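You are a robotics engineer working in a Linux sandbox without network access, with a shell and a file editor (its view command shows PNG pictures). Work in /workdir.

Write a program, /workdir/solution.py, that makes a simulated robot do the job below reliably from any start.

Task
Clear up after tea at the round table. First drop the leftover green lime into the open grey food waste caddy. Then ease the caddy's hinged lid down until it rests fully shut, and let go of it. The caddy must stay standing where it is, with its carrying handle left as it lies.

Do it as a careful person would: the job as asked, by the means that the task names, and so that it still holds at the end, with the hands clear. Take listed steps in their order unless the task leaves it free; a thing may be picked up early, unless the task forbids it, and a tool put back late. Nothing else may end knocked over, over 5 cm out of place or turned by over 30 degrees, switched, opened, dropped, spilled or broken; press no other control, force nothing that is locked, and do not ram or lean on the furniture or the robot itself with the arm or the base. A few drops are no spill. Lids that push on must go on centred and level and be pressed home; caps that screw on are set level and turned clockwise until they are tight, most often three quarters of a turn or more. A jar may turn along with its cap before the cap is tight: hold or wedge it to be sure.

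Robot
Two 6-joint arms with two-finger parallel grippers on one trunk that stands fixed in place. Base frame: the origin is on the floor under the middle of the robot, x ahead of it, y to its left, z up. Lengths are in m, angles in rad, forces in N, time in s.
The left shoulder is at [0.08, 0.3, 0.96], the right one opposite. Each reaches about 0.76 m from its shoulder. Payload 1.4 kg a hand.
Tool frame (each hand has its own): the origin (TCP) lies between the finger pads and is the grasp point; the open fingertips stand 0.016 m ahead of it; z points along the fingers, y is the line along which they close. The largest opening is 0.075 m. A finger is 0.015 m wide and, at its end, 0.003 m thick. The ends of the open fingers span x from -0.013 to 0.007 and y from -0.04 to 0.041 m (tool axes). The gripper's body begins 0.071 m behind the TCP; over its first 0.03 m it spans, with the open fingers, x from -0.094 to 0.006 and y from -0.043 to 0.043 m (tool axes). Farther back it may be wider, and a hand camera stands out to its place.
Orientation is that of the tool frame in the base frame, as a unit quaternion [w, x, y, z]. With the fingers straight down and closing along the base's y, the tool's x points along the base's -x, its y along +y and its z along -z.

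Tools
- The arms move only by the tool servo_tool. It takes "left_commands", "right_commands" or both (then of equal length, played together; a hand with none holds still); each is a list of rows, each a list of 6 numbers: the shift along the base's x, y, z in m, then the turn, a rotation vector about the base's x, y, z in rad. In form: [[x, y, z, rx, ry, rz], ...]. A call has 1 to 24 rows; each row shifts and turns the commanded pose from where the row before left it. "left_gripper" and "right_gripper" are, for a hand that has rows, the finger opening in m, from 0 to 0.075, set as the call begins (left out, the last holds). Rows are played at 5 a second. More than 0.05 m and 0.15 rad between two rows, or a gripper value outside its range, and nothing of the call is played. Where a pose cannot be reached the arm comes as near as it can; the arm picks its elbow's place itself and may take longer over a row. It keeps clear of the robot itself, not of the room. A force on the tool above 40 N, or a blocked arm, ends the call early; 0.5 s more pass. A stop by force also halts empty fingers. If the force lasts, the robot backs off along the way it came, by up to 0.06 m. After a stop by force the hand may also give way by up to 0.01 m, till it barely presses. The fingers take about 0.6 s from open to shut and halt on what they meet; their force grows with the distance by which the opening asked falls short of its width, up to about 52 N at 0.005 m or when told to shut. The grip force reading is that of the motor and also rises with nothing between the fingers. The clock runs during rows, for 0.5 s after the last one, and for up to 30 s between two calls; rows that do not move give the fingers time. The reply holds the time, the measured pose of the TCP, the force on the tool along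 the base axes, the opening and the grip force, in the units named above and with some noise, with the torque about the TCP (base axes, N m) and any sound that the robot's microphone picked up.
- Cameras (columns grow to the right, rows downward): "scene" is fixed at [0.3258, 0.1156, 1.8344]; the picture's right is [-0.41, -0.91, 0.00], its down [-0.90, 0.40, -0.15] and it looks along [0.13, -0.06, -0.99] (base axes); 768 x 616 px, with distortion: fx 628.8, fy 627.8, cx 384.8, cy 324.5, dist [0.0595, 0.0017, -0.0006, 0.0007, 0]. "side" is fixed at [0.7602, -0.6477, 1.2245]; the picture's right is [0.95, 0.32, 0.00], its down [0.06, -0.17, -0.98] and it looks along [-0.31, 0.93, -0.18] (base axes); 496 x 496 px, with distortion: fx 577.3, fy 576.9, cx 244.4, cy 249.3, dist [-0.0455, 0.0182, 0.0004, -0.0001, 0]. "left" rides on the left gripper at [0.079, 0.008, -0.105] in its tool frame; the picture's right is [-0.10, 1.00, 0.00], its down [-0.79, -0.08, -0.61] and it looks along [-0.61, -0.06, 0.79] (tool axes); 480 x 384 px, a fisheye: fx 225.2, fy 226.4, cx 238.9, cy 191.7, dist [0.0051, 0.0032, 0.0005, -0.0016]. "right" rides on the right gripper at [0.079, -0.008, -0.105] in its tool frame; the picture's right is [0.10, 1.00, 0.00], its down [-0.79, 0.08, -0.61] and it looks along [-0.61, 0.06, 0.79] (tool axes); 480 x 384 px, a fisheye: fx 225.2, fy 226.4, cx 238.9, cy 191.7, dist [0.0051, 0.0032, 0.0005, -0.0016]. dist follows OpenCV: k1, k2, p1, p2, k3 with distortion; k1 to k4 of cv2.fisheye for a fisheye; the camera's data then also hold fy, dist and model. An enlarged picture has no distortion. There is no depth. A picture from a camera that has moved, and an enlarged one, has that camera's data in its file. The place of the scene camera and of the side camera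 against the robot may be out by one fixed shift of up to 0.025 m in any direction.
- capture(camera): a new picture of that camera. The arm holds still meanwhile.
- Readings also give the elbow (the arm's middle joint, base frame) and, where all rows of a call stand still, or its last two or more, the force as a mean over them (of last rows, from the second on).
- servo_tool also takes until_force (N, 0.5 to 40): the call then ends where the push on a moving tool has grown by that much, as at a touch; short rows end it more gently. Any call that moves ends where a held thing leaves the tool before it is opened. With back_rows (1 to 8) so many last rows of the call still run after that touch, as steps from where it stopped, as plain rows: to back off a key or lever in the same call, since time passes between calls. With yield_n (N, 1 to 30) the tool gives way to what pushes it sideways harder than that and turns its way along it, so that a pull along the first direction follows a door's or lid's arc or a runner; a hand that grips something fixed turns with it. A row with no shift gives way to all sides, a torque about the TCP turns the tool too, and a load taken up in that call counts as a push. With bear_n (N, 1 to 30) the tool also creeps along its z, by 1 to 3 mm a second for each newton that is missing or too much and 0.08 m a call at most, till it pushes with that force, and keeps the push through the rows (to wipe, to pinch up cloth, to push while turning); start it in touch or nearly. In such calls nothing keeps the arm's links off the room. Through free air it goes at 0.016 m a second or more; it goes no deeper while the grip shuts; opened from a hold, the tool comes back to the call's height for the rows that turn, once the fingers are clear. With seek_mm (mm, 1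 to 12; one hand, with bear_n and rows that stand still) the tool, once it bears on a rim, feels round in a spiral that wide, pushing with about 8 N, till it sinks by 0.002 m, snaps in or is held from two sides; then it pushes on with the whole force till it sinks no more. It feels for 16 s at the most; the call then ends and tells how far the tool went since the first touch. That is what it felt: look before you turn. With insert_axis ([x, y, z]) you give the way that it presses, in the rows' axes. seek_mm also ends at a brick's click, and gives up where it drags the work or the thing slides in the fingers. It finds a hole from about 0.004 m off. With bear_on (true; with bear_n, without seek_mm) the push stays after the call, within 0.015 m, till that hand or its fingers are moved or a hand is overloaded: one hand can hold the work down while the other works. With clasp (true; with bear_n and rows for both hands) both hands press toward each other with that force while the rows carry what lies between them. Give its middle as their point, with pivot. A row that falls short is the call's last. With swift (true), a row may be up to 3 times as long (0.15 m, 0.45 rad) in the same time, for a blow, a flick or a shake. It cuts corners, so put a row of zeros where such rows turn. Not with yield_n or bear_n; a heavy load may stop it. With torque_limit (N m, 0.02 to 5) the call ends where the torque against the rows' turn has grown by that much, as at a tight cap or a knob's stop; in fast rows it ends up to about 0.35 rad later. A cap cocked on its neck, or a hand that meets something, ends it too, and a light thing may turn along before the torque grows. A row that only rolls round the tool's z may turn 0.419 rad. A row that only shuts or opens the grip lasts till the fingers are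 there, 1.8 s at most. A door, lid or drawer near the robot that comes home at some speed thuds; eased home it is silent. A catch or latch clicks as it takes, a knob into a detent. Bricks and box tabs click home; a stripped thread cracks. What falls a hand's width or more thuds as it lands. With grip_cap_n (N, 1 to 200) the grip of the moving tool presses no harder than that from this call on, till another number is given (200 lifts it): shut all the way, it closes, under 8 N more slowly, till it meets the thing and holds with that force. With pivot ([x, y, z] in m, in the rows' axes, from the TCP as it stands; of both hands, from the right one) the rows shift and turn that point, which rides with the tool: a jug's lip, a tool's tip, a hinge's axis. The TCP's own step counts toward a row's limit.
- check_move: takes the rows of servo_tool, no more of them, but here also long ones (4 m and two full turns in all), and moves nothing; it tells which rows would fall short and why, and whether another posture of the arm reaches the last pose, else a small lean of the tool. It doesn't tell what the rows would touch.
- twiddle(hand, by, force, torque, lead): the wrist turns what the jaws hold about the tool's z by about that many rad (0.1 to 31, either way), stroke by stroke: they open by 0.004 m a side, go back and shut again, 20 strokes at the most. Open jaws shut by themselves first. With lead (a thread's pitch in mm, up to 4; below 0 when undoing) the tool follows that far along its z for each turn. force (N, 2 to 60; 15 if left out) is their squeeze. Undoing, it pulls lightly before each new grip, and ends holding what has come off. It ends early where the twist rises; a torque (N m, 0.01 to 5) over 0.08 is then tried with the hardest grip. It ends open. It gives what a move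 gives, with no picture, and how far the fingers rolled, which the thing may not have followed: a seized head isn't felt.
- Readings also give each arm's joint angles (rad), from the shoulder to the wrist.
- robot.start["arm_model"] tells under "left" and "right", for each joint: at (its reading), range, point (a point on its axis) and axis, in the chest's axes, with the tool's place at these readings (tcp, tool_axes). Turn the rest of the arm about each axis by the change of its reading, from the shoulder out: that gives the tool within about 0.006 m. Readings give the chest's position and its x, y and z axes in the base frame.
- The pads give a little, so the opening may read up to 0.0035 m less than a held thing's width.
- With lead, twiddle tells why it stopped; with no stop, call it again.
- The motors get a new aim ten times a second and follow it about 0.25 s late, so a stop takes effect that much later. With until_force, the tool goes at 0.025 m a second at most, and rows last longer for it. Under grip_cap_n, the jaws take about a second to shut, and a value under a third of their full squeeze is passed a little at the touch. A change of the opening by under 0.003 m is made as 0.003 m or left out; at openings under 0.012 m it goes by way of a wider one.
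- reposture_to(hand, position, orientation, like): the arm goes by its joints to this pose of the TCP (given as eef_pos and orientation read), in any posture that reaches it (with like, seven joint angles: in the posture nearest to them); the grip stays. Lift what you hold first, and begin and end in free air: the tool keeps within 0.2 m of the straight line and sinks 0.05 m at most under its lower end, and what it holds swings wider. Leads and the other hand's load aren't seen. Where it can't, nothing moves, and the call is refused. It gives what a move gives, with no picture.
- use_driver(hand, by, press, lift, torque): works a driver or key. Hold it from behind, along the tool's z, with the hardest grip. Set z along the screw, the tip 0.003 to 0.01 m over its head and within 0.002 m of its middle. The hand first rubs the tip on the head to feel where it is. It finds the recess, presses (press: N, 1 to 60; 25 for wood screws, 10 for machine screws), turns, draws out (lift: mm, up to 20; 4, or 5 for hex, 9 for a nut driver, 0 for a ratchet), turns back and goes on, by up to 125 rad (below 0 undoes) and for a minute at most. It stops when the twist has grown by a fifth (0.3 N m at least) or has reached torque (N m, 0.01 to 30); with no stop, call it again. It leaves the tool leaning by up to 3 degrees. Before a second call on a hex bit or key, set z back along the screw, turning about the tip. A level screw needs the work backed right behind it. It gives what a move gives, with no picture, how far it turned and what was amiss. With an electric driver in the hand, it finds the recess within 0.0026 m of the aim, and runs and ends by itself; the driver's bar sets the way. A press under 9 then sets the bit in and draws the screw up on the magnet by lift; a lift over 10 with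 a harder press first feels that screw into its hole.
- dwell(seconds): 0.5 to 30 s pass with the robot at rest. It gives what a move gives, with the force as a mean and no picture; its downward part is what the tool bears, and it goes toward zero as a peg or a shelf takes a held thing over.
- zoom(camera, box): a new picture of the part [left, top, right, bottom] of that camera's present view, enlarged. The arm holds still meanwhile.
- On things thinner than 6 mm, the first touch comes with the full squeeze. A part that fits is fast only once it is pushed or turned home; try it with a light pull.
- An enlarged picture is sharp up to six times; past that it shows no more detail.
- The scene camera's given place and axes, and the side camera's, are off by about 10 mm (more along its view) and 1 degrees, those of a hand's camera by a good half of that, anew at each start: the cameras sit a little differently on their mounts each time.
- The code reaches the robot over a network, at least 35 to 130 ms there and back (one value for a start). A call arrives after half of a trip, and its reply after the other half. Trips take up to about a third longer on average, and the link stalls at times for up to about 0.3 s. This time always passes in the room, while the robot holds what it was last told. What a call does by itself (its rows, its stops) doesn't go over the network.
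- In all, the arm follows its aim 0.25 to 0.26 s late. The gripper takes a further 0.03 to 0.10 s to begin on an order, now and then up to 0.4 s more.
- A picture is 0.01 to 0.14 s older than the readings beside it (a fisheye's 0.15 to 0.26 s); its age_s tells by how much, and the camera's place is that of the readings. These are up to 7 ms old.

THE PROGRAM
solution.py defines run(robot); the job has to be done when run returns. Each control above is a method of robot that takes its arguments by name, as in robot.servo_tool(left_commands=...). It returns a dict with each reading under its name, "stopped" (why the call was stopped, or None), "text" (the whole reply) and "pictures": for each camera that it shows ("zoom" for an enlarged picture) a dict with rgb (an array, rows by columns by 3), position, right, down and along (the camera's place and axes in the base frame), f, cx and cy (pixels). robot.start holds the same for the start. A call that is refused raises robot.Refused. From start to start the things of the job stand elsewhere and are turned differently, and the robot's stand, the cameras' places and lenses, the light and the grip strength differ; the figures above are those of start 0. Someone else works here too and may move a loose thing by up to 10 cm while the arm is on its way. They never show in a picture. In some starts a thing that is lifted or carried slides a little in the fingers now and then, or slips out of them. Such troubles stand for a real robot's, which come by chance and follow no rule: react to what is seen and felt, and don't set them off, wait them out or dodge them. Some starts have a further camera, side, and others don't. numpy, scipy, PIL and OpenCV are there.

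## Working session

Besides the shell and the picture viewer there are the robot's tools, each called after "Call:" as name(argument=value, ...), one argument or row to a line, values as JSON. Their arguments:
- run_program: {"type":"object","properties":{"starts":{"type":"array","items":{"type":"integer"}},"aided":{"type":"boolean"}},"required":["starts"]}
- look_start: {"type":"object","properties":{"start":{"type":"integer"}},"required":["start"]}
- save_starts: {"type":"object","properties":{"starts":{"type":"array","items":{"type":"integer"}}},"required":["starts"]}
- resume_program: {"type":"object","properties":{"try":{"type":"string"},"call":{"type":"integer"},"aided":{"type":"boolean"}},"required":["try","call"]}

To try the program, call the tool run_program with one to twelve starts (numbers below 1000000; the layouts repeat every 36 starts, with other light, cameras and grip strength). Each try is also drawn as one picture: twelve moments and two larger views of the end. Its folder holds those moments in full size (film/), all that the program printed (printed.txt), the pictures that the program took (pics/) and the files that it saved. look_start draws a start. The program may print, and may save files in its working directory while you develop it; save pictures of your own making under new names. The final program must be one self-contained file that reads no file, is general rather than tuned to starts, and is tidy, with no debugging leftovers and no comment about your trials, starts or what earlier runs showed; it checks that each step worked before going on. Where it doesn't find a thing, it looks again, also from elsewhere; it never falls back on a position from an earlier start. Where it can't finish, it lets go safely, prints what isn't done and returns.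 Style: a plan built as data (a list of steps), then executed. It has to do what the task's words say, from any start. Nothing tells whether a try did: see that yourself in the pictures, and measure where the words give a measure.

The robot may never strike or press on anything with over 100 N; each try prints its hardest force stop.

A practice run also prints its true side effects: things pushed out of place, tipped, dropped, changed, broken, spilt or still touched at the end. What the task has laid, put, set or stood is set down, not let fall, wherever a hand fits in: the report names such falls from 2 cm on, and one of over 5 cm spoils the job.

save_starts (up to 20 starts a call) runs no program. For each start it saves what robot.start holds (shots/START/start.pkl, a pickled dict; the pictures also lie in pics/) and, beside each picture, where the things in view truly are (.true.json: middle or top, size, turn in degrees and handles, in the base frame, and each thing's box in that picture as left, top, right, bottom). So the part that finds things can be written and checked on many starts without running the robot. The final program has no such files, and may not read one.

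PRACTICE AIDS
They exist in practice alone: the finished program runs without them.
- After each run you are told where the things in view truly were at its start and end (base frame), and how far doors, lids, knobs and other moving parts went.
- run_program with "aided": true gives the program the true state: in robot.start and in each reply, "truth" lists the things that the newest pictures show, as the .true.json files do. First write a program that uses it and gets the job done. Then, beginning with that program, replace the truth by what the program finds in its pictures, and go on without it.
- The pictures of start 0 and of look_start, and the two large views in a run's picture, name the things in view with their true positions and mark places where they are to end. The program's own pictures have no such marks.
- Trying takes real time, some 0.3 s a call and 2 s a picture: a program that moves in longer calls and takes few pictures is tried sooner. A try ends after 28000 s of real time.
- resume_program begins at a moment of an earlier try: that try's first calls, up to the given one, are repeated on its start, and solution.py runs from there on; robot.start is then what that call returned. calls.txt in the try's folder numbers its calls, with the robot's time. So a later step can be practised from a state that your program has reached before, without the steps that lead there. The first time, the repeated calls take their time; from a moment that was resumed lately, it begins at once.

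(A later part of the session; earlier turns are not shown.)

```bash
cd /workdir; cat src/40_plan.py src/50_job.py
```

```text
# ---------------------------------------------------------------- planning

AMPLE_ROOM, AMPLE_GAP, LEAST_LEEWAY = 0.25, 0.035, 0.15
STAND_OFF = 0.085
PINCH_JAWS, PINCH_DEPTH, PINCH_PULL = 0.064, -0.018, 0.11
LID_JAWS, LID_LOW = 0.032, 14 * DEG
ANY_TURN = np.array([[80, 195], [-75, 75], [-110, 110]]) * DEG


def wrist_axes(hand, place, turns):
    """Tool axes from a pitch, a swivel and a roll, counted from the arm's way out to the place."""
    out = place - shoulder_axis(hand)
    return (about(2, np.arctan2(out[..., 1], out[..., 0])) @ about(1, turns[..., 0])
            @ about(0, turns[..., 1]) @ about(2, turns[..., 2]))


def grasp_pose(hand, x, grasp, back=0.0, pull=0.0):
    """The tool round the lime, drawn back from it, or pulled toward its shoulder. grasp: three turns and a depth."""
    axes, depth = wrist_axes(hand, x[LIME], grasp), grasp[..., 3]
    place = x[LIME] + (0.004 + 0.3 * depth)[..., None] * axes[..., 0] + (depth - back)[..., None] * axes[..., 2]
    return place + np.multiply.outer(pull, unit((shoulder_axis(hand) - x[LIME]) * (1 - UP))), axes


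def drop_pose(hand, x, drop):
    """The tool over the caddy's mouth. drop: three turns and a place in the caddy's frame."""
    place = to_world(x, drop[..., 3:])
    return place, wrist_axes(hand, place, drop)


def lid_pose(x, hold, angle, back=0.0):
    """The jaws round the edge of the lid at this angle, or drawn back from it.

    hold: which side of the lid, how far round its front corner, which way up the hand is, and the
    hand's swivel, tilt and roll against the lid, first with the lid open and then with it low.
    """
    side, corner = np.sign(hold[..., 0]), np.maximum(hold[..., 1], 0) * np.pi / 2
    reach = RIM_CORNER - 0.007
    point = np.stack([side * (RIM_HALF[0] - RIM_CORNER + reach * np.cos(corner)),
                      RIM_CORNER - RIM_HALF[1] - reach * np.sin(corner) - 0.04 * np.minimum(hold[..., 1], 0),
                      np.full(side.shape, HINGE[2] + LID_THICK / 2)], -1)
    share = np.clip((LID_OPEN - np.asarray(angle)) / (LID_OPEN - LID_LOW), 0, 1)[..., None]
    swivel, tilt, roll = np.moveaxis(hold[..., 3:6] + share * (hold[..., 6:9] - hold[..., 3:6]), -1, 0)
    axes = (about(2, x[2]) @ about(0, -angle) @ about(2, np.arctan2(np.sin(corner), -side * np.cos(corner)) + swivel)
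            @ about(1, np.pi / 2 + tilt) @ about(2, np.sign(hold[..., 2]) * np.pi / 2 + roll))
    return to_world(x, swing(point, angle)) - np.asarray(back)[..., None] * axes[..., 2], axes


def press_pose(hand, x, press, above=0.0):
    """The shut fingertips on the lid, or above it. press: three turns and a place on the lid."""
    spot = np.concatenate([press[..., 3:], np.full_like(press[..., :1], HINGE[2] + LID_THICK + 0.004)], -1)
    spot = to_world(x, swing(spot, LID_ON_CATCH))
    axes = wrist_axes(hand, spot, press)
    return spot - axes @ FINGERTIP + np.asarray(above)[..., None] * UP, axes


def lookout_pose(hand, x, lookout):
    """The tool with its camera at a place. lookout: three turns and that place in the caddy's frame."""
    eye = to_world(x, lookout[..., 3:])
    axes = wrist_axes(hand, eye, lookout)
    return eye - axes @ CAMERA, axes


def search(rate, bounds):
    """The best parameters within the bounds by rounds of random draws, after their merit.

    rate gives each draw's leeway and cost. The merit is -inf where too little leeway is left.
    """
    low, high = np.array(bounds).T
    random = np.random.default_rng(0)
    draws = random.uniform(low, high, (600 * len(low), len(low)))
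    for width in (0.12, 0.07, 0.04, 0.02, 0.0):
        leeway, cost = rate(draws)
        best = np.argsort(cost - leeway)[:15]
        near = draws[best].repeat(20, 0) + random.normal(size=(300, len(low))) * width * (high - low)
        draws = np.vstack([draws[best], np.clip(near, low, high)])
    return (leeway - cost)[best[0]] if leeway[best[0]] > LEAST_LEEWAY else -np.inf, draws[0]


class Planner:
    """Finds poses and routes for one arm that keep clear of the things as they were last seen."""

    def __init__(self, hand, start, x, cups, other_arm, lime_lies):
        self.hand, self.start, self.x, self.cups, self.lime_lies = hand, start, x, cups, lime_lies
        centres, radii = other_arm
        keep = (radii > 0.018) | (np.arange(len(radii)) % 6 == 0)
        self.other_arm = centres[keep], radii[keep] + 0.015

    def gaps(self, q, opening, lid=None, load=False):
        """For each thing, the gap between it and each of the arm's balls."""
        centres, radii = arm_balls(self.hand, q, opening, load)
        local = to_caddy(self.x, centres)
        arm = (cdist(centres.reshape(-1, 3), self.other_arm[0]) - self.other_arm[1]).min(1).reshape(local.shape[:-1])
        things = {"table": local[..., 2], "body": body_distance(local, hollow=True), "handle": handle_distance(local),
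                  "lid": lid_distance(local, np.asarray(self.x[LID] if lid is None else lid)[..., None]),
                  "arm": arm, "plate": slab_distance(centres[..., 0] - PLATE_FRONT, centres[..., 2], 0, PLATE_TOP),
                  "trunk": centres[..., 0] - 0.13 + (radii > 0.04), "room": 0.56 - np.abs(centres[..., 1])}
        for number, cup in enumerate(self.cups):
            sideways = np.linalg.norm(centres[..., :2] - cup, axis=-1) - CUP_RADIUS - 0.012
            things[number] = slab_distance(sideways, local[..., 2], 0, CUP_HEIGHT)
        if self.lime_lies:
            things["lime"] = np.linalg.norm(centres - self.x[LIME], axis=-1) - LIME_RADIUS
        return {name: distance - radii for name, distance in things.items()}

    def clearance(self, q, opening, lid=None, load=False, close=None):
        """The least gap. close names the things that the fingers may come nearer to, and how near."""
        gaps = self.gaps(q, opening, lid, load)
        for name, near in (close or {}).items():
            gaps[name][..., :FINGERS] = AMPLE_GAP + 6 * (gaps[name][..., :FINGERS] - near)
        return np.min([gap.min(-1) for gap in gaps.values()], 0)

    def rate(self, poses, cost, opening, **options):
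        """For runs of poses: their leeway, and their cost with that of the way there.

        The leeway is 1 where joints and gaps have ample room all along, and 0 where they have none.
        """
        q, room = inverse(self.hand, *poses)
        jump = np.abs(np.diff(q, axis=1, prepend=q[:, :1])).max(2)
        room = np.minimum(np.minimum(room, 1.1 - jump).min(1) / AMPLE_ROOM, 1)
        leeway, hopeful = room - 10, np.argsort(-room, kind="stable")[:600]
        gap = self.clearance(q[hopeful], opening, **options).min(1) / AMPLE_GAP
        leeway[hopeful] = np.minimum(room[hopeful], gap)
        return leeway, cost + 0.2 * np.linalg.norm((q[:, 0] - self.start) * LEVER, axis=1)

    def grasp(self):
        def rate(draws):
            poses = grasp_pose(self.hand, self.x, draws[:, None], np.array([STAND_OFF, 0.03, 0.0]))
            axes = poses[1][:, 0]
            cost = (0.6 * np.abs(axes[:, 2, 1]) + 0.1 * (1 + axes[:, 2, 2]) + 0.03 * np.abs(draws[:, 1:3]).sum(1)
                    - 15 * draws[:, 3])
            return self.rate(poses, cost, FULLY_OPEN, close={"table": 0.006, "lime": 0.0})
        return search(rate, [*ANY_TURN, [-0.006, 0.008]])

    def pinch(self):
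        """As grasp, for a lime at the end of the arm's reach: the hand lies on its side, low over the table."""
        backs, pulls = STAND_OFF * np.array([1, 0, 0, 0, 1]), PINCH_PULL * np.array([0, 0, 0.5, 1, 1])

        def rate(draws):
            return self.rate(grasp_pose(self.hand, self.x, draws[:, None], backs, pulls), -20 * draws[:, 3],
                             2 * LIME_RADIUS, close={"table": 0.0, "lime": -0.005})
        merit, pinch = search(rate, [*np.array([[127, 130], [-20, 20], [-110, 110]]) * DEG, [-0.05, PINCH_DEPTH]])
        return merit, np.append(pinch[:3], PINCH_DEPTH)

    def fetch(self):
        """As grasp, with a merit that also counts the way from there to the caddy's mouth."""
        merit, grasp = self.grasp()
        if np.isinf(merit):
            return merit, grasp
        laden = copy.copy(self)
        laden.start = inverse(self.hand, *grasp_pose(self.hand, self.x, grasp, STAND_OFF))[0]
        laden.lime_lies = False
        drop_merit, drop = laden.drop()
        try:
            way = laden.route(drop_pose(self.hand, self.x, drop), 2 * LIME_RADIUS, load=True)
        except Failed:
            return -np.inf, grasp
        return merit + 0.3 * drop_merit - 0.5 * self.toil(way), grasp

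    def drop(self):
        def rate(draws):
            poses = drop_pose(self.hand, self.x, draws[:, None])
            cost = 1.5 * (draws[:, 5] - 0.16) + 4 * np.linalg.norm(draws[:, 3:5], axis=1) + poses[1][:, 0, 2, 1] ** 2
            return self.rate(poses, cost, FULLY_OPEN, load=True)
        return search(rate, [*ANY_TURN, [-0.04, 0.04], [-0.035, 0.025], [0.16, 0.3]])

    def hold(self):
        angles = np.append([self.x[LID]] * 2, np.array([90, 70, 50, 30, 18, 10, 10]) * DEG)
        backs = np.array([STAND_OFF, 0, 0, 0, 0, 0, 0, 0, 0.05])

        def rate(draws):
            cost = draws[:, 3:] ** 2 @ [0.15, 0.3, 0.3, 0.15, 0.8, 2.0] - 0.2 * np.minimum(draws[:, 1], 0)
            return self.rate(lid_pose(self.x, draws[:, None], angles, backs), cost, LID_JAWS,
                             lid=angles, close={"lid": 0.004, "body": 0.002})
        turns = np.array([[-50, 50], [-30, 30], [-30, 30], [-50, 50], [-5, 30], [-15, 15]]) * DEG
        return search(rate, [[-1, 1], [-1, 1], [-1, 1], *turns])

    def press(self):
        def rate(draws):
            poses = press_pose(self.hand, self.x, draws[:, None], np.array([0.04, 0.0]))
            cost = 0.5 * (1 + poses[1][:, 0, 2, 2]) + 2 * np.abs(draws[:, 3]) + 4 * (draws[:, 4] + 0.058)
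            return self.rate(poses, cost, 0.0, lid=LID_ON_CATCH, close={"lid": -0.001, "body": 0.0, "handle": 0.0})
        return search(rate, [*ANY_TURN, [-0.055, 0.055], [-0.058, -0.02]])

    def lookout(self, eye, target):
        def rate(draws):
            poses = lookout_pose(self.hand, self.x, draws[:, None])
            sight = unit(to_world(self.x, target) - to_world(self.x, draws[:, 3:]))
            off_middle = np.einsum("ni,nij->nj", sight, poses[1][:, 0]) - [-0.2, 0, 1]
            return self.rate(poses, off_middle ** 2 @ [3, 0.7, 1], FULLY_OPEN)
        return search(rate, [*ANY_TURN, *(np.array(eye)[:, None] + [[-0.04, 0.04], [-0.04, 0.04], [-0.1, 0.1]])])

    def jaw_angle(self, q):
        """The angle of a lid that would lie midway between the jaws."""
        local = to_caddy(self.x, forward(self.hand, q)[0]) - HINGE
        return np.arctan2(local[2], -local[1]) - 2 * DEG

    def lid_on_finger(self, q, opening):
        """The angle at which the lid rests on the lower finger."""
        angles = self.jaw_angle(q) - np.linspace(0, 10, 41) * DEG
        free = self.gaps(np.tile(q, (len(angles), 1)), opening, angles)["lid"].min(1) > 0
        return max(angles[np.cumprod(free).sum() - 1] if free[0] else angles[10], LID_ON_CATCH)

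    def toil(self, path):
        """How long a way is, and how high it leads."""
        length = np.linalg.norm(np.diff(path, axis=0) * LEVER, axis=1).sum()
        return length + 2 * (forward(self.hand, path)[0][:, 2].max() - self.x[TABLE] - RIM_Z)

    def route(self, pose, opening, load=False):
        """Joint angles on the way to a pose, with a wide berth except where its two ends have none."""
        goal = inverse(self.hand, *pose)[0]
        ends, random = np.array([self.start, goal]), np.random.default_rng(0)
        at_ends = self.clearance(ends, opening, load=load)

        def advance(start, end):
            """The last clear joint angles on the straight way, and whether those are its end."""
            q = np.linspace(start, end, 2 + int(np.linalg.norm((end - start) * LEVER) / 0.01))
            berth = np.minimum((at_ends + 0.1 * cdist(q * LEVER, ends * LEVER)).min(1), AMPLE_GAP) - 0.004
            clear = np.cumprod(self.clearance(q, opening, load=load) >= berth).sum()
            return q[max(clear - 1, 0)], clear == len(q)

        def grow(tree, aim):
            """Lengthen the tree's nearest branch toward the aim."""
            branch = tree[np.argmin(cdist([branch[-1] * LEVER for branch in tree], [aim * LEVER]))]
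            q, arrived = advance(branch[-1], aim)
            tree.append(branch + [q if arrived else 0.2 * branch[-1] + 0.8 * q])
            return arrived

        def shortened(path):
            for _ in range(120):
                at = np.sort(random.uniform(0, len(path) - 1, 2))
                (i, j), (a, b) = at.astype(int), [path[int(t)] + t % 1 * (path[int(t) + 1] - path[int(t)]) for t in at]
                if i < j and advance(a, b)[1]:
                    path = path[:i + 1] + [a, b] + path[j + 1:]

        if advance(*ends)[1]:
            return ends
        trees, found = [[[self.start]], [[goal]]], []
        for attempt in range(3000):
            side = attempt % 2
            aim = ends[side] + random.uniform() * (ends[1 - side] - ends[side]) + random.normal(size=6) * 0.55
            grow(trees[side], np.clip(aim, EASY_LOW, EASY_HIGH))
            if grow(trees[1 - side], trees[side][-1][-1]):
                found.append(shortened(trees[0][-1] + trees[1][-1][-2::-1]))
                trees = [[[self.start]], [[goal]]]
                if len(found) == 4 or attempt > 600:
                    break
        if not found:
            raise Failed(f"the {self.hand} arm has no clear way")
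        return min(found, key=self.toil)


# ---------------------------------------------------------------- looking and moving

GRIP_FORCE, LIME_WIDTHS = 25, (0.034, 0.064)
PRESS_FORCES = (5, 7, 9, 12, 15, 19, 24)
# Places for a hand's camera and what it looks at, in the caddy's frame.
HIGH_LOOKOUTS = [([-0.22, y, 0.5], [0, 0, 0.15]) for y in (0.2, -0.2)]
LIME_LOOKOUTS = [([0, -0.01, 0.36], [0, 0, 0])] + [
    ([0.25 * x, 0.28 * y, 0.3], [0.2 * x, 0.2 * y, 0]) for x, y in [(-1, 0), (0, 1), (1, 0), (0, -1)]]


def tool_rows(hand, joints):
    """The tool's shifts and turns from each set of joint angles to the next."""
    places, axes = forward(hand, joints)
    return np.hstack([np.diff(places, axis=0), turn_between(axes[:-1], axes[1:])])


def row_sizes(rows, step):
    return np.maximum(np.linalg.norm(rows[:, :3], axis=1), np.linalg.norm(rows[:, 3:], axis=1) / 3.6) / step


class Job:
    """The robot, and what is known so far."""

    def __init__(self, robot):
        self.robot, self.reading, self.estimate = robot, robot.start, Estimate()
        self.home = {hand: read_joints(robot.start, hand) for hand in HANDS}
        self.last_look, self.mounts, self.cups = dict(self.home), {}, []
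        self.lime_lies = self.carrying = self.lid_in_hand = self.clicked = False
        self.mishaps = dict.fromkeys(HANDS, 0)
        self.drag = {hand: np.zeros(6) for hand in HANDS}
        self.hand = self.grasp = self.hold = None

    @property
    def x(self):
        return self.estimate.x

    def call(self, control, **arguments):
        reply = control(**arguments)
        self.reading = {**self.reading, **reply}
        self.clicked = self.clicked or "click" in str(reply.get("heard"))
        return self.reading

    def joints(self, hand):
        return read_joints(self.reading, hand) + self.x[SLACK[hand]]

    def opening(self, hand):
        return self.reading[hand + "_opening"]

    def holds_lime(self):
        return LIME_WIDTHS[0] < self.opening(self.hand) < LIME_WIDTHS[1]

    def look(self, camera):
        if camera in HANDS:
            self.call(self.robot.dwell, seconds=0.5)
        reply = self.call(self.robot.capture, camera=camera)
        if camera in HANDS:
            q = read_joints(reply, camera)
            self.estimate.loosen(SLACK[camera], 0.12 * DEG + 0.005 * np.abs(q - self.last_look[camera]).max())
            self.last_look[camera] = q
            self.mounts.setdefault(camera, hand_mount(reply, camera))
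        return View(camera, reply, self.mounts.get(camera))

    def check_caddy(self, hand):
        """Refine the estimate by the caddy in a new picture of this hand's, and tell whether it matched."""
        return self.estimate.check_caddy(self.look(hand))

    def tie_in(self, view):
        """Correct a hand's place by the lime, where both its camera and the overhead one show that."""
        if self.estimate.spot_lime(self.look("scene")):
            self.estimate.spot_lime(view, unmoved=True)

    def caddy_stayed(self):
        """Search for the caddy anew from above, and tell whether it still stands about where it did."""
        before = to_world(self.x, rim_ring(0, 0))
        self.estimate.spot_caddy(self.look("scene"))
        return np.linalg.norm(to_world(self.x, rim_ring(0, 0)) - before, axis=1).max() < 0.015

    def look_around(self, spot, lookouts):
        """Look from above, then with a hand's camera from each lookout, until spot finds its thing."""
        if spot(self.look("scene")):
            return True
        for eye, target in lookouts:
            try:
                hand, lookout = self.choose(lambda planner: planner.lookout(eye, np.array(target)))
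                self.take_over(hand)
                self.travel(hand, lookout_pose(hand, self.x, lookout))
            except Failed:
                continue
            if spot(self.look(hand)) or spot(self.look("scene")):
                return True
        return False

    def planner(self, hand, other_at_home=False):
        other = next(name for name in HANDS if name != hand)
        q = self.home[other] + self.x[SLACK[other]] if other_at_home else self.joints(other)
        return Planner(hand, self.joints(hand), self.x, self.cups, arm_balls(other, q, FULLY_OPEN), self.lime_lies)

    def plans(self, plan):
        """The merit and the parameters of doing something, for each hand that can."""
        plans = {hand: plan(self.planner(hand, other_at_home=True)) for hand in HANDS}
        return {hand: plans[hand] for hand in HANDS if np.isfinite(plans[hand][0])}

    def choose(self, plan):
        """The hand that does something best, and its parameters. The one in use is preferred, till it fails."""
        plans = self.plans(plan)
        if not plans:
            raise Failed("neither hand gets there without touching something")
        hand = max(plans, key=lambda name: plans[name][0] + 0.2 * (name == self.hand) - 0.15 * self.mishaps[name])
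        return hand, plans[hand][1]

    def take_over(self, hand):
        """Make this the hand in use; the other one goes back to where it began."""
        if self.hand not in (None, hand):
            self.travel(self.hand, forward(self.hand, self.home[self.hand] + self.x[SLACK[self.hand]]))
        self.hand = hand

    def send(self, hand, rows):
        """Play rows, end at rest, and see that nothing stopped the arm and that it has kept its load."""
        rows = np.vstack([rows, np.zeros(6)])
        for call in np.array_split(rows, (len(rows) + 23) // 24):
            self.call(self.robot.servo_tool, **{hand + "_commands": call.tolist()})
            if self.carrying and not self.holds_lime():
                raise Failed("the lime has slipped out")
            if self.reading["stopped"]:
                raise Failed(self.reading["stopped"])

    def play(self, hand, path, step):
        """Shift the commanded pose as along these joint angles, leading each joint by its friction."""
        fine = np.vstack([np.linspace(start, end, 30) for start, end in zip(path, path[1:])])
        work = np.cumsum(row_sizes(tool_rows(hand, fine), step) + 1e-9)
        marks = np.cumsum([0, 0.5] + [1] * int(work[-1]) + [0.5])
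        joints = np.column_stack([np.interp(marks / marks[-1] * work[-1], np.append(0, work), q) for q in fine.T])
        drags = [self.drag[hand]]
        for change in np.diff(joints, axis=0):
            drags.append(np.clip(drags[-1] + 2 * change, -FRICTION, FRICTION))
        self.drag[hand], rows = drags[-1], tool_rows(hand, joints + drags)
        parts = np.ceil(row_sizes(rows, 0.041) + 1e-9).astype(int)
        self.send(hand, (rows / parts[:, None]).repeat(parts, 0))

    def push_down(self, hand, force):
        """With the fingertips in touch, load the soft joints until they press with this force, and unload them."""
        q = read_joints(self.reading, hand)
        places, axes = forward(hand, q + 1e-4 * np.vstack([np.zeros(6), np.eye(6)]))
        heights = (places + axes @ FINGERTIP)[:, 2]
        give = (heights[0] - heights[1:]) / 1e-4 / STIFFNESS
        self.send(hand, tool_rows(hand, q + np.outer(np.interp(range(24), [0, 12, 15, 23], [0, force, force, 0]), give)))

    def miss(self, hand, joints):
        """How far the tool is from its pose at these read joint angles; a turn counts as a shift."""
        row = tool_rows(hand, np.array([read_joints(self.reading, hand), joints]))[0]
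        return max(np.linalg.norm(row[:3]), 0.1 * np.linalg.norm(row[3:]))

    def move(self, hand, joints, step=0.035, within=0.02):
        """Go through these true joint angles, then correct until the tool is about that near the last."""
        path = np.atleast_2d(joints) - self.x[SLACK[hand]]
        self.play(hand, [read_joints(self.reading, hand), *path], step)
        for most in (0.05, 0.025, 0.025):
            if not within < self.miss(hand, path[-1]) < most:
                break
            now = read_joints(self.reading, hand)
            self.play(hand, [now, now + 0.8 * (path[-1] - now)], step)
        if self.miss(hand, path[-1]) > within + 0.01:
            raise Failed(f"the {hand} arm did not get where it was sent")

    def follow(self, hand, poses, step=0.012, within=0.02):
        self.move(hand, inverse(hand, *poses)[0], step, within)

    def travel(self, hand, pose, within=0.02):
        self.move(hand, self.planner(hand).route(pose, self.opening(hand), self.carrying)[1:], within=within)

    def draw_back(self, hand, distance, rise=0.0, step=0.012):
        place, axes = forward(hand, self.joints(hand))
        self.follow(hand, (np.linspace(place, place - distance * axes[:, 2] + rise * UP, 4)[1:], axes), step)

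    def set_jaws(self, hand, opening, rows=4):
        if abs(opening - self.opening(hand)) > 0.002:
            self.call(self.robot.servo_tool, grip_cap_n=GRIP_FORCE,
                      **{hand + "_commands": [[0.0] * 6] * rows, hand + "_gripper": opening})
```

```bash
cd /workdir; cat src/60_steps.py; ls runs/026_start75; cat dev/debug.py
```

```text
# ---------------------------------------------------------------- the steps

def find_caddy(job):
    """Find the caddy and the cups, and tie the hands' cameras in."""
    views = [job.look(hand) for hand in HANDS]
    for view in views:
        job.estimate.absorb(view, finger_outline, 0.45)
    if not job.look_around(job.estimate.spot_caddy, HIGH_LOOKOUTS):
        raise Failed("the caddy is not in sight")
    for view in views:
        job.tie_in(view)
    for view in views:
        job.estimate.check_caddy(view, least=GOOD_MATCH)


def lime_is_inside(job):
    return beyond_rim(to_caddy(job.x, job.x[LIME])) < -0.02


def find_lime(job):
    job.lime_lies = job.look_around(job.estimate.spot_lime, LIME_LOOKOUTS)
    if not job.lime_lies:
        raise Failed("the lime is not in sight")


def lime_stayed(job):
    """Measure the lime with the hand's camera, and tell whether it still lies about where it did."""
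    before, view = job.x[LIME], job.look(job.hand)
    job.tie_in(view)
    job.estimate.check_caddy(view)
    return job.estimate.spot_lime(view) and np.linalg.norm(job.x[LIME] - before) < 0.025


def approach_lime(job, hand, jaws):
    """Bring the open fingers to just short of the lime, measuring it on the way."""
    job.take_over(hand)
    job.travel(hand, grasp_pose(hand, job.x, job.grasp, STAND_OFF))
    job.set_jaws(hand, jaws)
    if not lime_stayed(job) or not job.caddy_stayed():
        raise Failed("things are no longer where they were")
    job.follow(hand, grasp_pose(hand, job.x, job.grasp, np.array([STAND_OFF - 0.01, 0.04])), within=0.004)
    if not lime_stayed(job):
        raise Failed("the lime is no longer where it was")


def grip_lime(job):
    job.set_jaws(job.hand, 0.0, rows=7)
    if not job.holds_lime():
        job.set_jaws(job.hand, FULLY_OPEN)
        raise Failed("the fingers missed the lime")
    job.carrying, job.lime_lies = True, False


def survey_table(job):
    if not job.carrying:
        job.caddy_stayed()
        job.cups = find_cups(job.look("scene"), job.x)
        find_lime(job)


def draw_lime_near(job):
    """Where only the fingertips get to the lime, draw it over the table to where the hand can take it."""
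    if job.carrying or lime_is_inside(job) or job.plans(Planner.grasp):
        return
    hand, job.grasp = job.choose(Planner.pinch)
    approach_lime(job, hand, PINCH_JAWS)
    backs = np.linspace(0.035, 0.0, 36)
    places, axes = grasp_pose(hand, job.x, job.grasp, backs)
    joints, room = inverse(hand, places + 0.01 * UP, axes)
    last = np.count_nonzero(room > 0.04) - 1
    if last < 0 or backs[last] > 0.01:
        raise Failed("the lime lies out of reach")
    job.move(hand, joints[:last + 1], step=0.006, within=0.005)
    job.follow(hand, (places[last] - 0.012 * UP, axes), step=0.005, within=0.05)
    grip_lime(job)
    places, axes = grasp_pose(hand, job.x, job.grasp, pull=np.linspace(0.02, PINCH_PULL, 5))
    job.follow(hand, (places + 0.008 * UP, axes))
    job.carrying = False
    job.set_jaws(hand, PINCH_JAWS)
    job.draw_back(hand, STAND_OFF)
    find_lime(job)


def pick_up_lime(job):
    if job.carrying or lime_is_inside(job):
        return
    hand, job.grasp = job.choose(Planner.fetch)
    approach_lime(job, hand, FULLY_OPEN)
    job.follow(hand, grasp_pose(hand, job.x, job.grasp, np.array([0.035, 0.0])), step=0.008, within=0.004)
    grip_lime(job)
    job.draw_back(hand, STAND_OFF, step=0.02)


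def drop_lime(job):
    if not job.carrying:
        return
    merit, drop = job.planner(job.hand).drop()
    if np.isinf(merit):
        raise Failed("the hand cannot get over the caddy")
    job.travel(job.hand, drop_pose(job.hand, job.x, drop), within=0.01)
    if not job.caddy_stayed():
        raise Failed("the caddy is no longer where it was")
    job.carrying = False
    job.set_jaws(job.hand, FULLY_OPEN, rows=7)


def check_lime(job):
    find_lime(job)
    if not lime_is_inside(job):
        raise Failed("the lime lies outside the caddy")
    job.lime_lies = False


def lid_is_down(job):
    """Look from above whether the lid stands open or lies on the caddy."""
    if not job.look_around(lambda view: job.estimate.spot_caddy(view, [LID_OPEN, LID_ON_CATCH]), HIGH_LOOKOUTS):
        raise Failed("the caddy is not in sight")
    return job.x[LID] < LID_LOW


def take_lid(job):
    """Put the jaws loosely round the edge of the open lid."""
    if job.hold is not None and lid_is_down(job):
        return
    hand, job.hold = job.choose(Planner.hold)
    job.take_over(hand)
    job.travel(hand, lid_pose(job.x, job.hold, job.x[LID], STAND_OFF))
    job.set_jaws(hand, FULLY_OPEN)
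    if not job.caddy_stayed():
        raise Failed("the caddy is no longer where it was")
    seen = job.check_caddy(hand)
    job.follow(hand, lid_pose(job.x, job.hold, job.x[LID], np.array([STAND_OFF - 0.01, 0.045])), within=0.004)
    if not job.check_caddy(hand) and not seen:
        raise Failed("the hand's camera does not show the lid where it should be")
    job.follow(hand, lid_pose(job.x, job.hold, job.x[LID], np.array([0.04, 0.0])), within=0.003)
    job.set_jaws(hand, LID_JAWS)
    job.lid_in_hand = True


def ease_lid(job):
    """Tip the lid over, carry it down on the lower finger, and slide that out just above the rim."""
    if not job.lid_in_hand:
        return
    hand, angle = job.hand, job.x[LID]
    for goal, step in [(60 * DEG, 0.008), (30 * DEG, 0.012), (LID_LOW, 0.008)]:
        job.follow(hand, lid_pose(job.x, job.hold, np.linspace(angle, goal, 7)[1:]), step)
        angle = goal
        job.estimate.assume(LID, job.planner(hand).lid_on_finger(job.joints(hand), LID_JAWS), 1.5 * DEG)
        job.check_caddy(hand)
    joints = inverse(hand, *lid_pose(job.x, job.hold, np.linspace(angle, LID_ON_CATCH, 40)))[0]
    above_rim = job.planner(hand).gaps(joints, LID_JAWS)["body"].min(1) > 0.003
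    job.move(hand, joints[:max(1, np.cumprod(above_rim).sum())], step=0.004, within=0.004)
    job.estimate.assume(LID, LID_ON_CATCH, 1.5 * DEG)
    job.lid_in_hand = False
    job.draw_back(hand, 0.05, rise=0.006, step=0.007)
    if not lid_is_down(job):
        raise Failed("the lid has stayed open")


def press_lid(job):
    """Press on the lid's front with shut fingers, harder and harder, until its catch clicks."""
    if job.clicked:
        return
    hand, press = job.choose(Planner.press)
    job.take_over(hand)
    job.set_jaws(hand, 0.0)
    job.travel(hand, press_pose(hand, job.x, press, 0.04))
    job.check_caddy(hand)
    job.follow(hand, press_pose(hand, job.x, press, np.array([0.035, 0.0])), step=0.008)
    for force in PRESS_FORCES:
        job.push_down(hand, force)
        if job.clicked:
            break
    job.draw_back(hand, 0.0, rise=0.05)
    if not job.clicked:
        raise Failed("the lid's catch did not click")


def clear_hands(job):
    job.take_over(None)
    if not lid_is_down(job):
        raise Failed("the lid does not look shut")


def let_go(job, for_good):
    """Free the hand after a step has failed.

    It keeps a lime that it holds, or at the very end puts it back. A lid that could fall is stood open again.
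    """
    hand = job.hand
    if hand is None:
        return
    job.mishaps[hand] += 1
    job.carrying = job.carrying and job.holds_lime()
    if job.carrying and not for_good:
        return
    if job.carrying:
        job.travel(hand, grasp_pose(hand, job.x, job.grasp, STAND_OFF))
        job.follow(hand, grasp_pose(hand, job.x, job.grasp, np.array([0.04, 0.0])), step=0.008)
        job.carrying = False
        job.set_jaws(hand, FULLY_OPEN)
    if job.lid_in_hand:
        job.lid_in_hand, angle = False, job.planner(hand).jaw_angle(job.joints(hand))
        job.estimate.assume(LID, LID_OPEN if angle > LID_LOW else LID_ON_CATCH, 2 * DEG)
        if angle > LID_LOW:
            job.follow(hand, lid_pose(job.x, job.hold, np.linspace(angle, LID_OPEN, 12)))
    place, axes = forward(hand, job.joints(hand))
    joints = inverse(hand, place - np.array([[0.0], [0.05]]) * axes[:, 2], axes)[0]
    here, back = job.planner(hand).clearance(joints, job.opening(hand))
    if here < min(back, AMPLE_GAP):
        job.draw_back(hand, 0.05)
    if for_good:
        job.take_over(None)


# Each step: its name, what does it, and the step from which to begin again where it fails.
PLAN = [
    ("find the caddy", find_caddy, find_caddy),
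    ("find the lime and the cups", survey_table, survey_table),
    ("bring the lime within reach", draw_lime_near, survey_table),
    ("pick up the lime", pick_up_lime, survey_table),
    ("drop the lime into the caddy", drop_lime, survey_table),
    ("see that the lime is in the caddy", check_lime, survey_table),
    ("take the lid by its edge", take_lid, take_lid),
    ("ease the lid down", ease_lid, take_lid),
    ("press the lid home", press_lid, take_lid),
    ("take the hands clear", clear_hands, clear_hands),
]
MOST_TRIES = 6


def run(robot):
    job, steps = Job(robot), [step for _, step, _ in PLAN]
    at, failures = 0, [0] * len(PLAN)
    for _ in range(MOST_TRIES * len(PLAN) ** 2):
        name, step, again_from = PLAN[at]
        try:
            step(job)
            at += 1
        except (Failed, robot.Refused) as trouble:
            print(f"Could not {name}: {trouble}.")
            failures[at] += 1
            try:
                let_go(job, for_good=failures[at] == MOST_TRIES)
            except (Failed, robot.Refused) as trouble:
                print(f"Could not get the hand clear: {trouble}.")
            if failures[at] == MOST_TRIES:
                break
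            at = steps.index(again_from)
        if at == len(PLAN):
            print("The lime is in the caddy, and the lid is shut.")
            return
    print("Not done: " + "; ".join(name for name, _, _ in PLAN[at:]) + ".")
calls.txt
film
film.png
fit_005_scene.jpg
fit_009_scene.jpg
fit_012_left.jpg
fit_014_left.jpg
fit_014_right.jpg
log.txt
pics
printed.txt
solution.py
watchdog.txt


# ---- practice instrumentation
import time as _time, pickle as _pickle
np.set_printoptions(precision=3, suppress=True, linewidth=200)
_LOG = open('log.txt', 'w'); _N = [0]; _REC = []
def _log(*a): print(*a, file=_LOG, flush=True)
def _truth(r): return {t['name']: t for t in r.get('truth', [])}
_call = Job.call
def _c(self, control, **a):
    self.reading = {k: v for k, v in self.reading.items() if k != 'heard'}
    r = _call(self, control, **a); _N[0] += 1; T = _truth(r); h = self.hand or 'left'
    rows = a.get(h + '_commands')
    if 'seconds' in a and not r.get('heard'): return r
    _log(_N[0], 't%.1f' % r['clock'], a.get('camera') or ('rows%d d%s' % (len(rows), (np.sum(rows, 0)[:3] * 1000).round()) if rows else list(a)), h[0], np.array(r[h + '_eef_pos']), 'op', r[h + '_opening'], 'Fz', r[h + '_wrist_force'][2],
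         'lid', T.get('food waste caddy lid', {}).get('now'), T.get('food waste caddy', {}).get('centre', ''), T.get('lime', {}).get('centre', ''), r.get('heard') or '', r['stopped'] or '', 'SHORT ' + r['text'].split('as the arm can')[-1][:130].replace('\n', ' ') if 'short' in r['text'] else '')
    return r
Job.call = _c
_bf = Estimate.best_fit; _last = [None]
def _b(self, *a, **k):
    _last[0] = _bf(self, *a, **k); return _last[0]
Estimate.best_fit = _b
_ab = Estimate.absorb
def _a(self, view, outline, least, starts=None):
    x0, c0 = self.x.copy(), self.cov.copy(); ok = _ab(self, view, outline, least, starts); x = _last[0][0]; sh = ''
    if view.name in HANDS:
        tcp = lambda y: to_caddy(y, forward(view.name, view.joints[view.name] + y[SLACK[view.name]])[0])
        J = np.array([tcp(y) - tcp(self.x) for y in self.x + 1e-6 * np.eye(SIZE)]).T / 1e-6
        sh = 'tcp in caddy %s shift %s sd %s' % ((tcp(self.x) * 1000).round(), ((tcp(x) - tcp(x0)) * 1000).round(1), (np.sqrt(np.diag(J @ self.cov @ J.T)) * 1000).round(1))
    pl, al = outline(view, x)
    _log('   fit', view.name, outline.__name__[:5], ok, 'match %.2f n %d lid %.1f' % (_last[0][2], len(al), x[LID] / DEG), sh)
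    if outline is caddy_outline:
        im = (255 * (np.asarray(view.lens['rgb'])[..., ::-1] / 255.) ** 0.7).astype('u1')
        if len(al):
            for u in view.project(x, pl(x)): cv2.circle(im, tuple(np.int32(u * 8)), 8, (0, 255, 0) if ok else (0, 0, 255), -1, cv2.LINE_AA, 3)
        cv2.putText(im, '%d %.2f' % (_N[0], _last[0][2]), (5, 22), 0, 0.7, (255, 255, 0), 2); cv2.imwrite('fit_%03d_%s.jpg' % (_N[0], view.name), im)
    return ok
Estimate.absorb = _a
_sl = Estimate.spot_lime
def _s(self, view, **k):
    ok = _sl(self, view, **k); _log('   lime', view.name, ok, self.x[LIME], [(round(b[1], 3), round(b[2], 2)) for b in green_balls(view, self.x)][:4]); return ok
Estimate.spot_lime = _s
_ch = Job.choose
def _h(self, plan):
    def p(planner):
        out = plan(planner); _log('   plan', planner.hand, '%.2f' % out[0], out[1]); return out
    return _ch(self, p)
Job.choose = _h
_print = print
def print(*a, **k):
    _print(*a, **k)
    if 'file' not in k: _print('##', *a, file=_LOG, flush=True)

_mv = Job.play
def _m(self, hand, path, *a, **k):
    _mv(self, hand, path, *a, **k)
    _log('      err', ((forward(hand, read_joints(self.reading, hand))[0] - forward(hand, path[-1])[0]) * 1000).round(1), ((read_joints(self.reading, hand) - path[-1]) / DEG).round(1))
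Job.play = _m
def _wrap(f):
    def g(job):
        _log('## step', f.__name__); f(job)
    return g
_W = {f: _wrap(f) for _, f, _ in PLAN}
PLAN = [(n, _W[f], _W[b]) for n, f, b in PLAN]
```

View /workdir/runs/026_start75/fit_005_scene.jpg

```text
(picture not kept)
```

```bash
cd /workdir; cat runs/026_start75/log.txt | cut -c1-220 | head -50; cat dev/common.py dev/t_scene.py; ls shots | wc -l
```

```text
## fault moved0.1
## step find_caddy
2 t1.1 left l [0.396 0.3   0.885] op 0.0749 Fz -0.5 lid 108.0 [0.548, -0.139, 0.819] [0.437, -0.015, 0.744]   
4 t2.4 right l [0.396 0.3   0.885] op 0.0749 Fz 0.5 lid 108.0 [0.548, -0.139, 0.819] [0.437, -0.015, 0.744]   
   fit left finge True match 0.87 n 108 lid 108.0 tcp in caddy [-159.  300.  157.] shift [0. 0. 0.] sd [1044.1 1012.6    6.8]
   fit right finge True match 0.65 n 108 lid 108.0 tcp in caddy [-158. -301.  156.] shift [0. 0. 0.] sd [1044.4 1012.4    6.8]
5 t2.4 scene l [0.396 0.3   0.885] op 0.0749 Fz 0.5 lid 108.0 [0.548, -0.139, 0.819] [0.437, -0.015, 0.744]   
   fit scene caddy False match 0.48 n 195 lid 108.7 
   plan left 0.94 [ 2.486  0.38  -0.9   -0.245  0.199  0.438]
   plan right 0.69 [ 2.465  0.867  1.748 -0.212  0.163  0.4  ]
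6 t7.8 rows11 d[  22. -128.  217.] l [0.419 0.174 1.104] op 0.0749 Fz 0.3 lid 108.0 [0.548, -0.139, 0.819] [0.437, -0.015, 0.744]   
      err [0.5 0.3 1.2] [-0.  -0.1 -0.2 -0.  -0.2 -0. ]
8 t8.9 left l [0.419 0.174 1.104] op 0.0749 Fz -0.3 lid 108.0 [0.548, -0.139, 0.819] [0.437, -0.015, 0.744]   
9 t8.9 scene l [0.419 0.174 1.104] op 0.0749 Fz -0.3 lid 108.0 [0.548, -0.139, 0.819] [0.437, -0.015, 0.744]   
   fit scene caddy False match 0.48 n 194 lid 108.7 
   plan left 0.77 [ 2.631 -0.829 -1.893 -0.24  -0.161  0.403]
   plan right 0.95 [ 2.497 -0.407  0.745 -0.212 -0.192  0.403]
10 t14.9 rows11 d[  -2. -262.    3.] l [ 0.414 -0.088  1.106] op 0.0749 Fz -4.4 lid 68.2 [0.548, -0.139, 0.819] [0.437, -0.015, 0.744]   
      err [-2.7  0.8 -3.1] [-0.1 -0.7  1.6 -0.5  0.3 -0.1]
12 t16.1 left l [ 0.414 -0.088  1.106] op 0.0749 Fz -3.3 lid 14.2 [0.548, -0.139, 0.819] [0.437, -0.015, 0.744]   
   fit left caddy True match 0.67 n 62 lid 108.0 tcp in caddy [211. 611. 374.] shift [-27.9  34.3   0.6] sd [10.7 53.6  8.5]
13 t16.1 scene l [ 0.414 -0.088  1.106] op 0.0749 Fz -3.3 lid 14.2 [0.548, -0.139, 0.819] [0.437, -0.015, 0.744]   
   lime scene False [0. 0. 0.] []
14 t16.1 scene l [ 0.414 -0.088  1.106] op 0.0749 Fz -3.3 lid 14.2 [0.548, -0.139, 0.819] [0.437, -0.015, 0.744]   
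   lime scene False [0. 0. 0.] []
   fit left caddy False match 0.31 n 59 lid 108.0 tcp in caddy [568. 760. 158.] shift [-0.5 -2.6  0. ] sd [15.5 51.9  6.8]
   fit left caddy False match 0.31 n 59 lid 108.0 tcp in caddy [568. 760. 158.] shift [ 0.5 -2.2  0.4] sd [17.4 52.5 10.3]
   fit right caddy False match 0.00 n 3 lid 108.0 tcp in caddy [  3. 559. 156.] shift [0. 0. 0.] sd [15.2 56.4  6.8]
   fit right caddy False match 0.00 n 3 lid 108.0 tcp in caddy [  3. 559. 156.] shift [0. 0. 0.] sd [17.2 57.  10.3]
## step survey_table
15 t16.1 scene l [ 0.414 -0.088  1.106] op 0.0749 Fz -3.3 lid 14.2 [0.548, -0.139, 0.819] [0.437, -0.015, 0.744]   
16 t16.1 scene l [ 0.414 -0.088  1.106] op 0.0749 Fz -3.3 lid 14.2 [0.548, -0.139, 0.819] [0.437, -0.015, 0.744]   
17 t16.1 scene l [ 0.414 -0.088  1.106] op 0.0749 Fz -3.3 lid 14.2 [0.548, -0.139, 0.819] [0.437, -0.015, 0.744]   
   lime scene False [0. 0. 0.] []
   plan left -inf [1.694 0.987 1.92  0.04  0.03  0.287]
   plan right -inf [ 1.763 -0.946 -1.92  -0.04   0.03   0.309]
   plan left -inf [ 1.824 -0.934 -1.92  -0.218  0.04   0.219]
   plan right -inf [ 1.859 -0.999 -1.92  -0.256  0.04   0.2  ]
   plan left -inf [ 1.652 -0.989 -1.92   0.04   0.32   0.257]
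   plan right 0.91 [ 2.537  0.127 -1.92  -0.024  0.32   0.236]
18 t23.7 rows16 d[ -17.  390. -216.] l [0.4   0.299 0.886] op 0.0749 Fz 0.3 lid 14.2 [0.548, -0.139, 0.819] [0.437, -0.015, 0.744]   
      err [ 4.  -1.2  1.1] [-0.1  0.5 -1.1  0.3  0.1 -0.7]
19 t27.7 rows17 d[271. -52. -27.] r [ 0.667 -0.354  0.851] op 0.0749 Fz 0.1 lid 2.6 [0.566, -0.122, 0.819] [0.437, -0.015, 0.744]   
      err [-0.1  0.5 -7.8] [ 0.   1.1 -0.7  0.4 -0.   0.2]
21 t28.9 right r [ 0.667 -0.354  0.851] op 0.0749 Fz -0.7 lid 2.6 [0.566, -0.122, 0.819] [0.437, -0.015, 0.744]   
   lime right False [0. 0. 0.] [(0.029, 0.68)]
22 t28.9 scene r [ 0.667 -0.354  0.851] op 0.0749 Fz -0.7 lid 2.6 [0.566, -0.122, 0.819] [0.437, -0.015, 0.744]   
   lime scene True [ 0.444 -0.011  0.747] [(0.023, 0.9)]
## believed [ 0.544 -0.011  0.747]
## step draw_lime_near
import sys,json,pickle,glob,os,time
import numpy as np,cv2
np.set_printoptions(precision=3,suppress=True,linewidth=170)
for _f in sorted(glob.glob('/workdir/src/[0-9]*.py')): exec(compile(open(_f).read(),_f,'exec'))
def true_things(s):
    T={}
    for f in glob.glob(f'/workdir/shots/{s}/pics/*.true.json'):
        for t in json.load(open(f))['things']: T[t['name']]=t
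    return T
def load(s): return pickle.load(open(f'/workdir/shots/{s}/start.pkl','rb'))
def true_caddy(T):
    c=T['food waste caddy']; return np.array(c['centre'][:2]+[c['yaw']*DEG])
def wrap(a): return (a+np.pi)%(2*np.pi)-np.pi
def draw(view,x,outlines,scale=1,gamma=0.7):
    im=(255*(view.lens['rgb'][...,::-1]/255.)**gamma).astype('u1')
    im=cv2.resize(im,None,fx=scale,fy=scale,interpolation=cv2.INTER_CUBIC)
    for o in outlines:
        pl,al=o(view,x)
        if len(al):
            for u in view.project(x,pl(x)): cv2.circle(im,tuple(np.int32(((u+0.5)*scale-0.5)*8)),9,(0,255,0),-1,cv2.LINE_AA,3)
    return im
def sheet(ims,f,cols=4):
    ims=list(ims); h=max(i.shape[0] for i in ims); w=max(i.shape[1] for i in ims)
    ims=[cv2.copyMakeBorder(i,0,h-i.shape[0],0,w-i.shape[1],0) for i in ims]
    while len(ims)%cols: ims.append(np.zeros_like(ims[0]))
    cv2.imwrite(f,np.vstack([np.hstack(ims[i:i+cols]) for i in range(0,len(ims),cols)]))
exec(open('dev/common.py').read())
ss=[int(a) for a in sys.argv[1:]] or range(36)
_bf=Estimate.best_fit; last=[0]
def bf(self,*a,**k):
    r=_bf(self,*a,**k); last[0]=r[2]; return r
Estimate.best_fit=bf
errs=[];ims=[]
for s in ss:
    d=load(s); T=true_things(s); t=time.time(); E=Estimate(); v=View('scene',d); L=np.array(T['lime']['centre'])
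    def err():
        e=E.x[:3]-true_caddy(T); e[2]=wrap(e[2]); return e*[1000,1000,1/DEG]
    ok=E.spot_caddy(v); line='%d %s %.2f %s'%(s,ok,last[0],err().round()); e0=err()
    for h in HANDS:
        w=View(h,d,hand_mount(d,h)); E.absorb(w,finger_outline,0.45); n=len(caddy_outline(w,E.x)[1]); ok=E.absorb(w,caddy_outline,0.45)
        line+=' | %s n%d %.2f %s'%(h[0],n,last[0],err().round()); ims.append(cv2.putText(draw(w,E.x,[caddy_outline],1,0.6),'%d %.2f'%(s,last[0]),(5,25),0,0.8,(255,255,0),2))
    ok=E.spot_lime(v); errs.append(np.r_[e0,err(),(E.x[LIME]-L)*1000])
    print(line,'lime',ok,errs[-1][6:].round(),'%.1fs'%(time.time()-t),flush=True)
print(np.mean(errs,0),np.std(errs,0)); pickle.dump(ims,open('/tmp/ims.pkl','wb'))
36
```

Call:
save_starts(
  starts=[75,39,111,147,183,36,37,38,40,41,42,43,44,45,47,48,49,50,51,53],
)

```text
shots/75: start.pkl, pics/000_scene.true.json, pics/000_right.true.json, pics/000_left.true.json, pics/000_side.true.json
shots/39: start.pkl, pics/000_scene.true.json, pics/000_right.true.json, pics/000_left.true.json, pics/000_side.true.json
shots/111: start.pkl, pics/000_scene.true.json, pics/000_right.true.json, pics/000_left.true.json, pics/000_side.true.json
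shots/147: start.pkl, pics/000_scene.true.json, pics/000_right.true.json, pics/000_left.true.json, pics/000_side.true.json
shots/183: start.pkl, pics/000_scene.true.json, pics/000_right.true.json, pics/000_left.true.json, pics/000_side.true.json
shots/36: start.pkl, pics/000_scene.true.json, pics/000_right.true.json, pics/000_left.true.json, pics/000_side.true.json
shots/37: start.pkl, pics/000_scene.true.json, pics/000_right.true.json, pics/000_left.true.json, pics/000_side.true.json
shots/38: start.pkl, pics/000_scene.true.json, pics/000_right.true.json, pics/000_left.true.json, pics/000_side.true.json
shots/40: start.pkl, pics/000_scene.true.json, pics/000_right.true.json, pics/000_left.true.json, pics/000_side.true.json
shots/41: start.pkl, pics/000_scene.true.json, pics/000_right.true.json, pics/000_left.true.json, pics/000_side.true.json
shots/42: start.pkl, pics/000_scene.true.json, pics/000_right.true.json, pics/000_left.true.json, pics/000_side.true.json
shots/43: start.pkl, pics/000_scene.true.json, pics/000_right.true.json, pics/000_left.true.json, pics/000_side.true.json
shots/44: start.pkl, pics/000_scene.true.json, pics/000_right.true.json, pics/000_left.true.json, pics/000_side.true.json
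shots/45: start.pkl, pics/000_scene.true.json, pics/000_right.true.json, pics/000_left.true.json, pics/000_side.true.json
shots/47: start.pkl, pics/000_scene.true.json, pics/000_right.true.json, pics/000_left.true.json, pics/000_side.true.json
shots/48: start.pkl, pics/000_scene.true.json, pics/000_right.true.json, pics/000_left.true.json, pics/000_side.true.json
shots/49: start.pkl, pics/000_scene.true.json, pics/000_right.true.json, pics/000_left.true.json, pics/000_side.true.json
shots/50: start.pkl, pics/000_scene.true.json, pics/000_right.true.json, pics/000_left.true.json, pics/000_side.true.json
shots/51: start.pkl, pics/000_scene.true.json, pics/000_right.true.json, pics/000_left.true.json, pics/000_side.true.json
shots/53: start.pkl, pics/000_scene.true.json, pics/000_right.true.json, pics/000_left.true.json, pics/000_side.true.json
```

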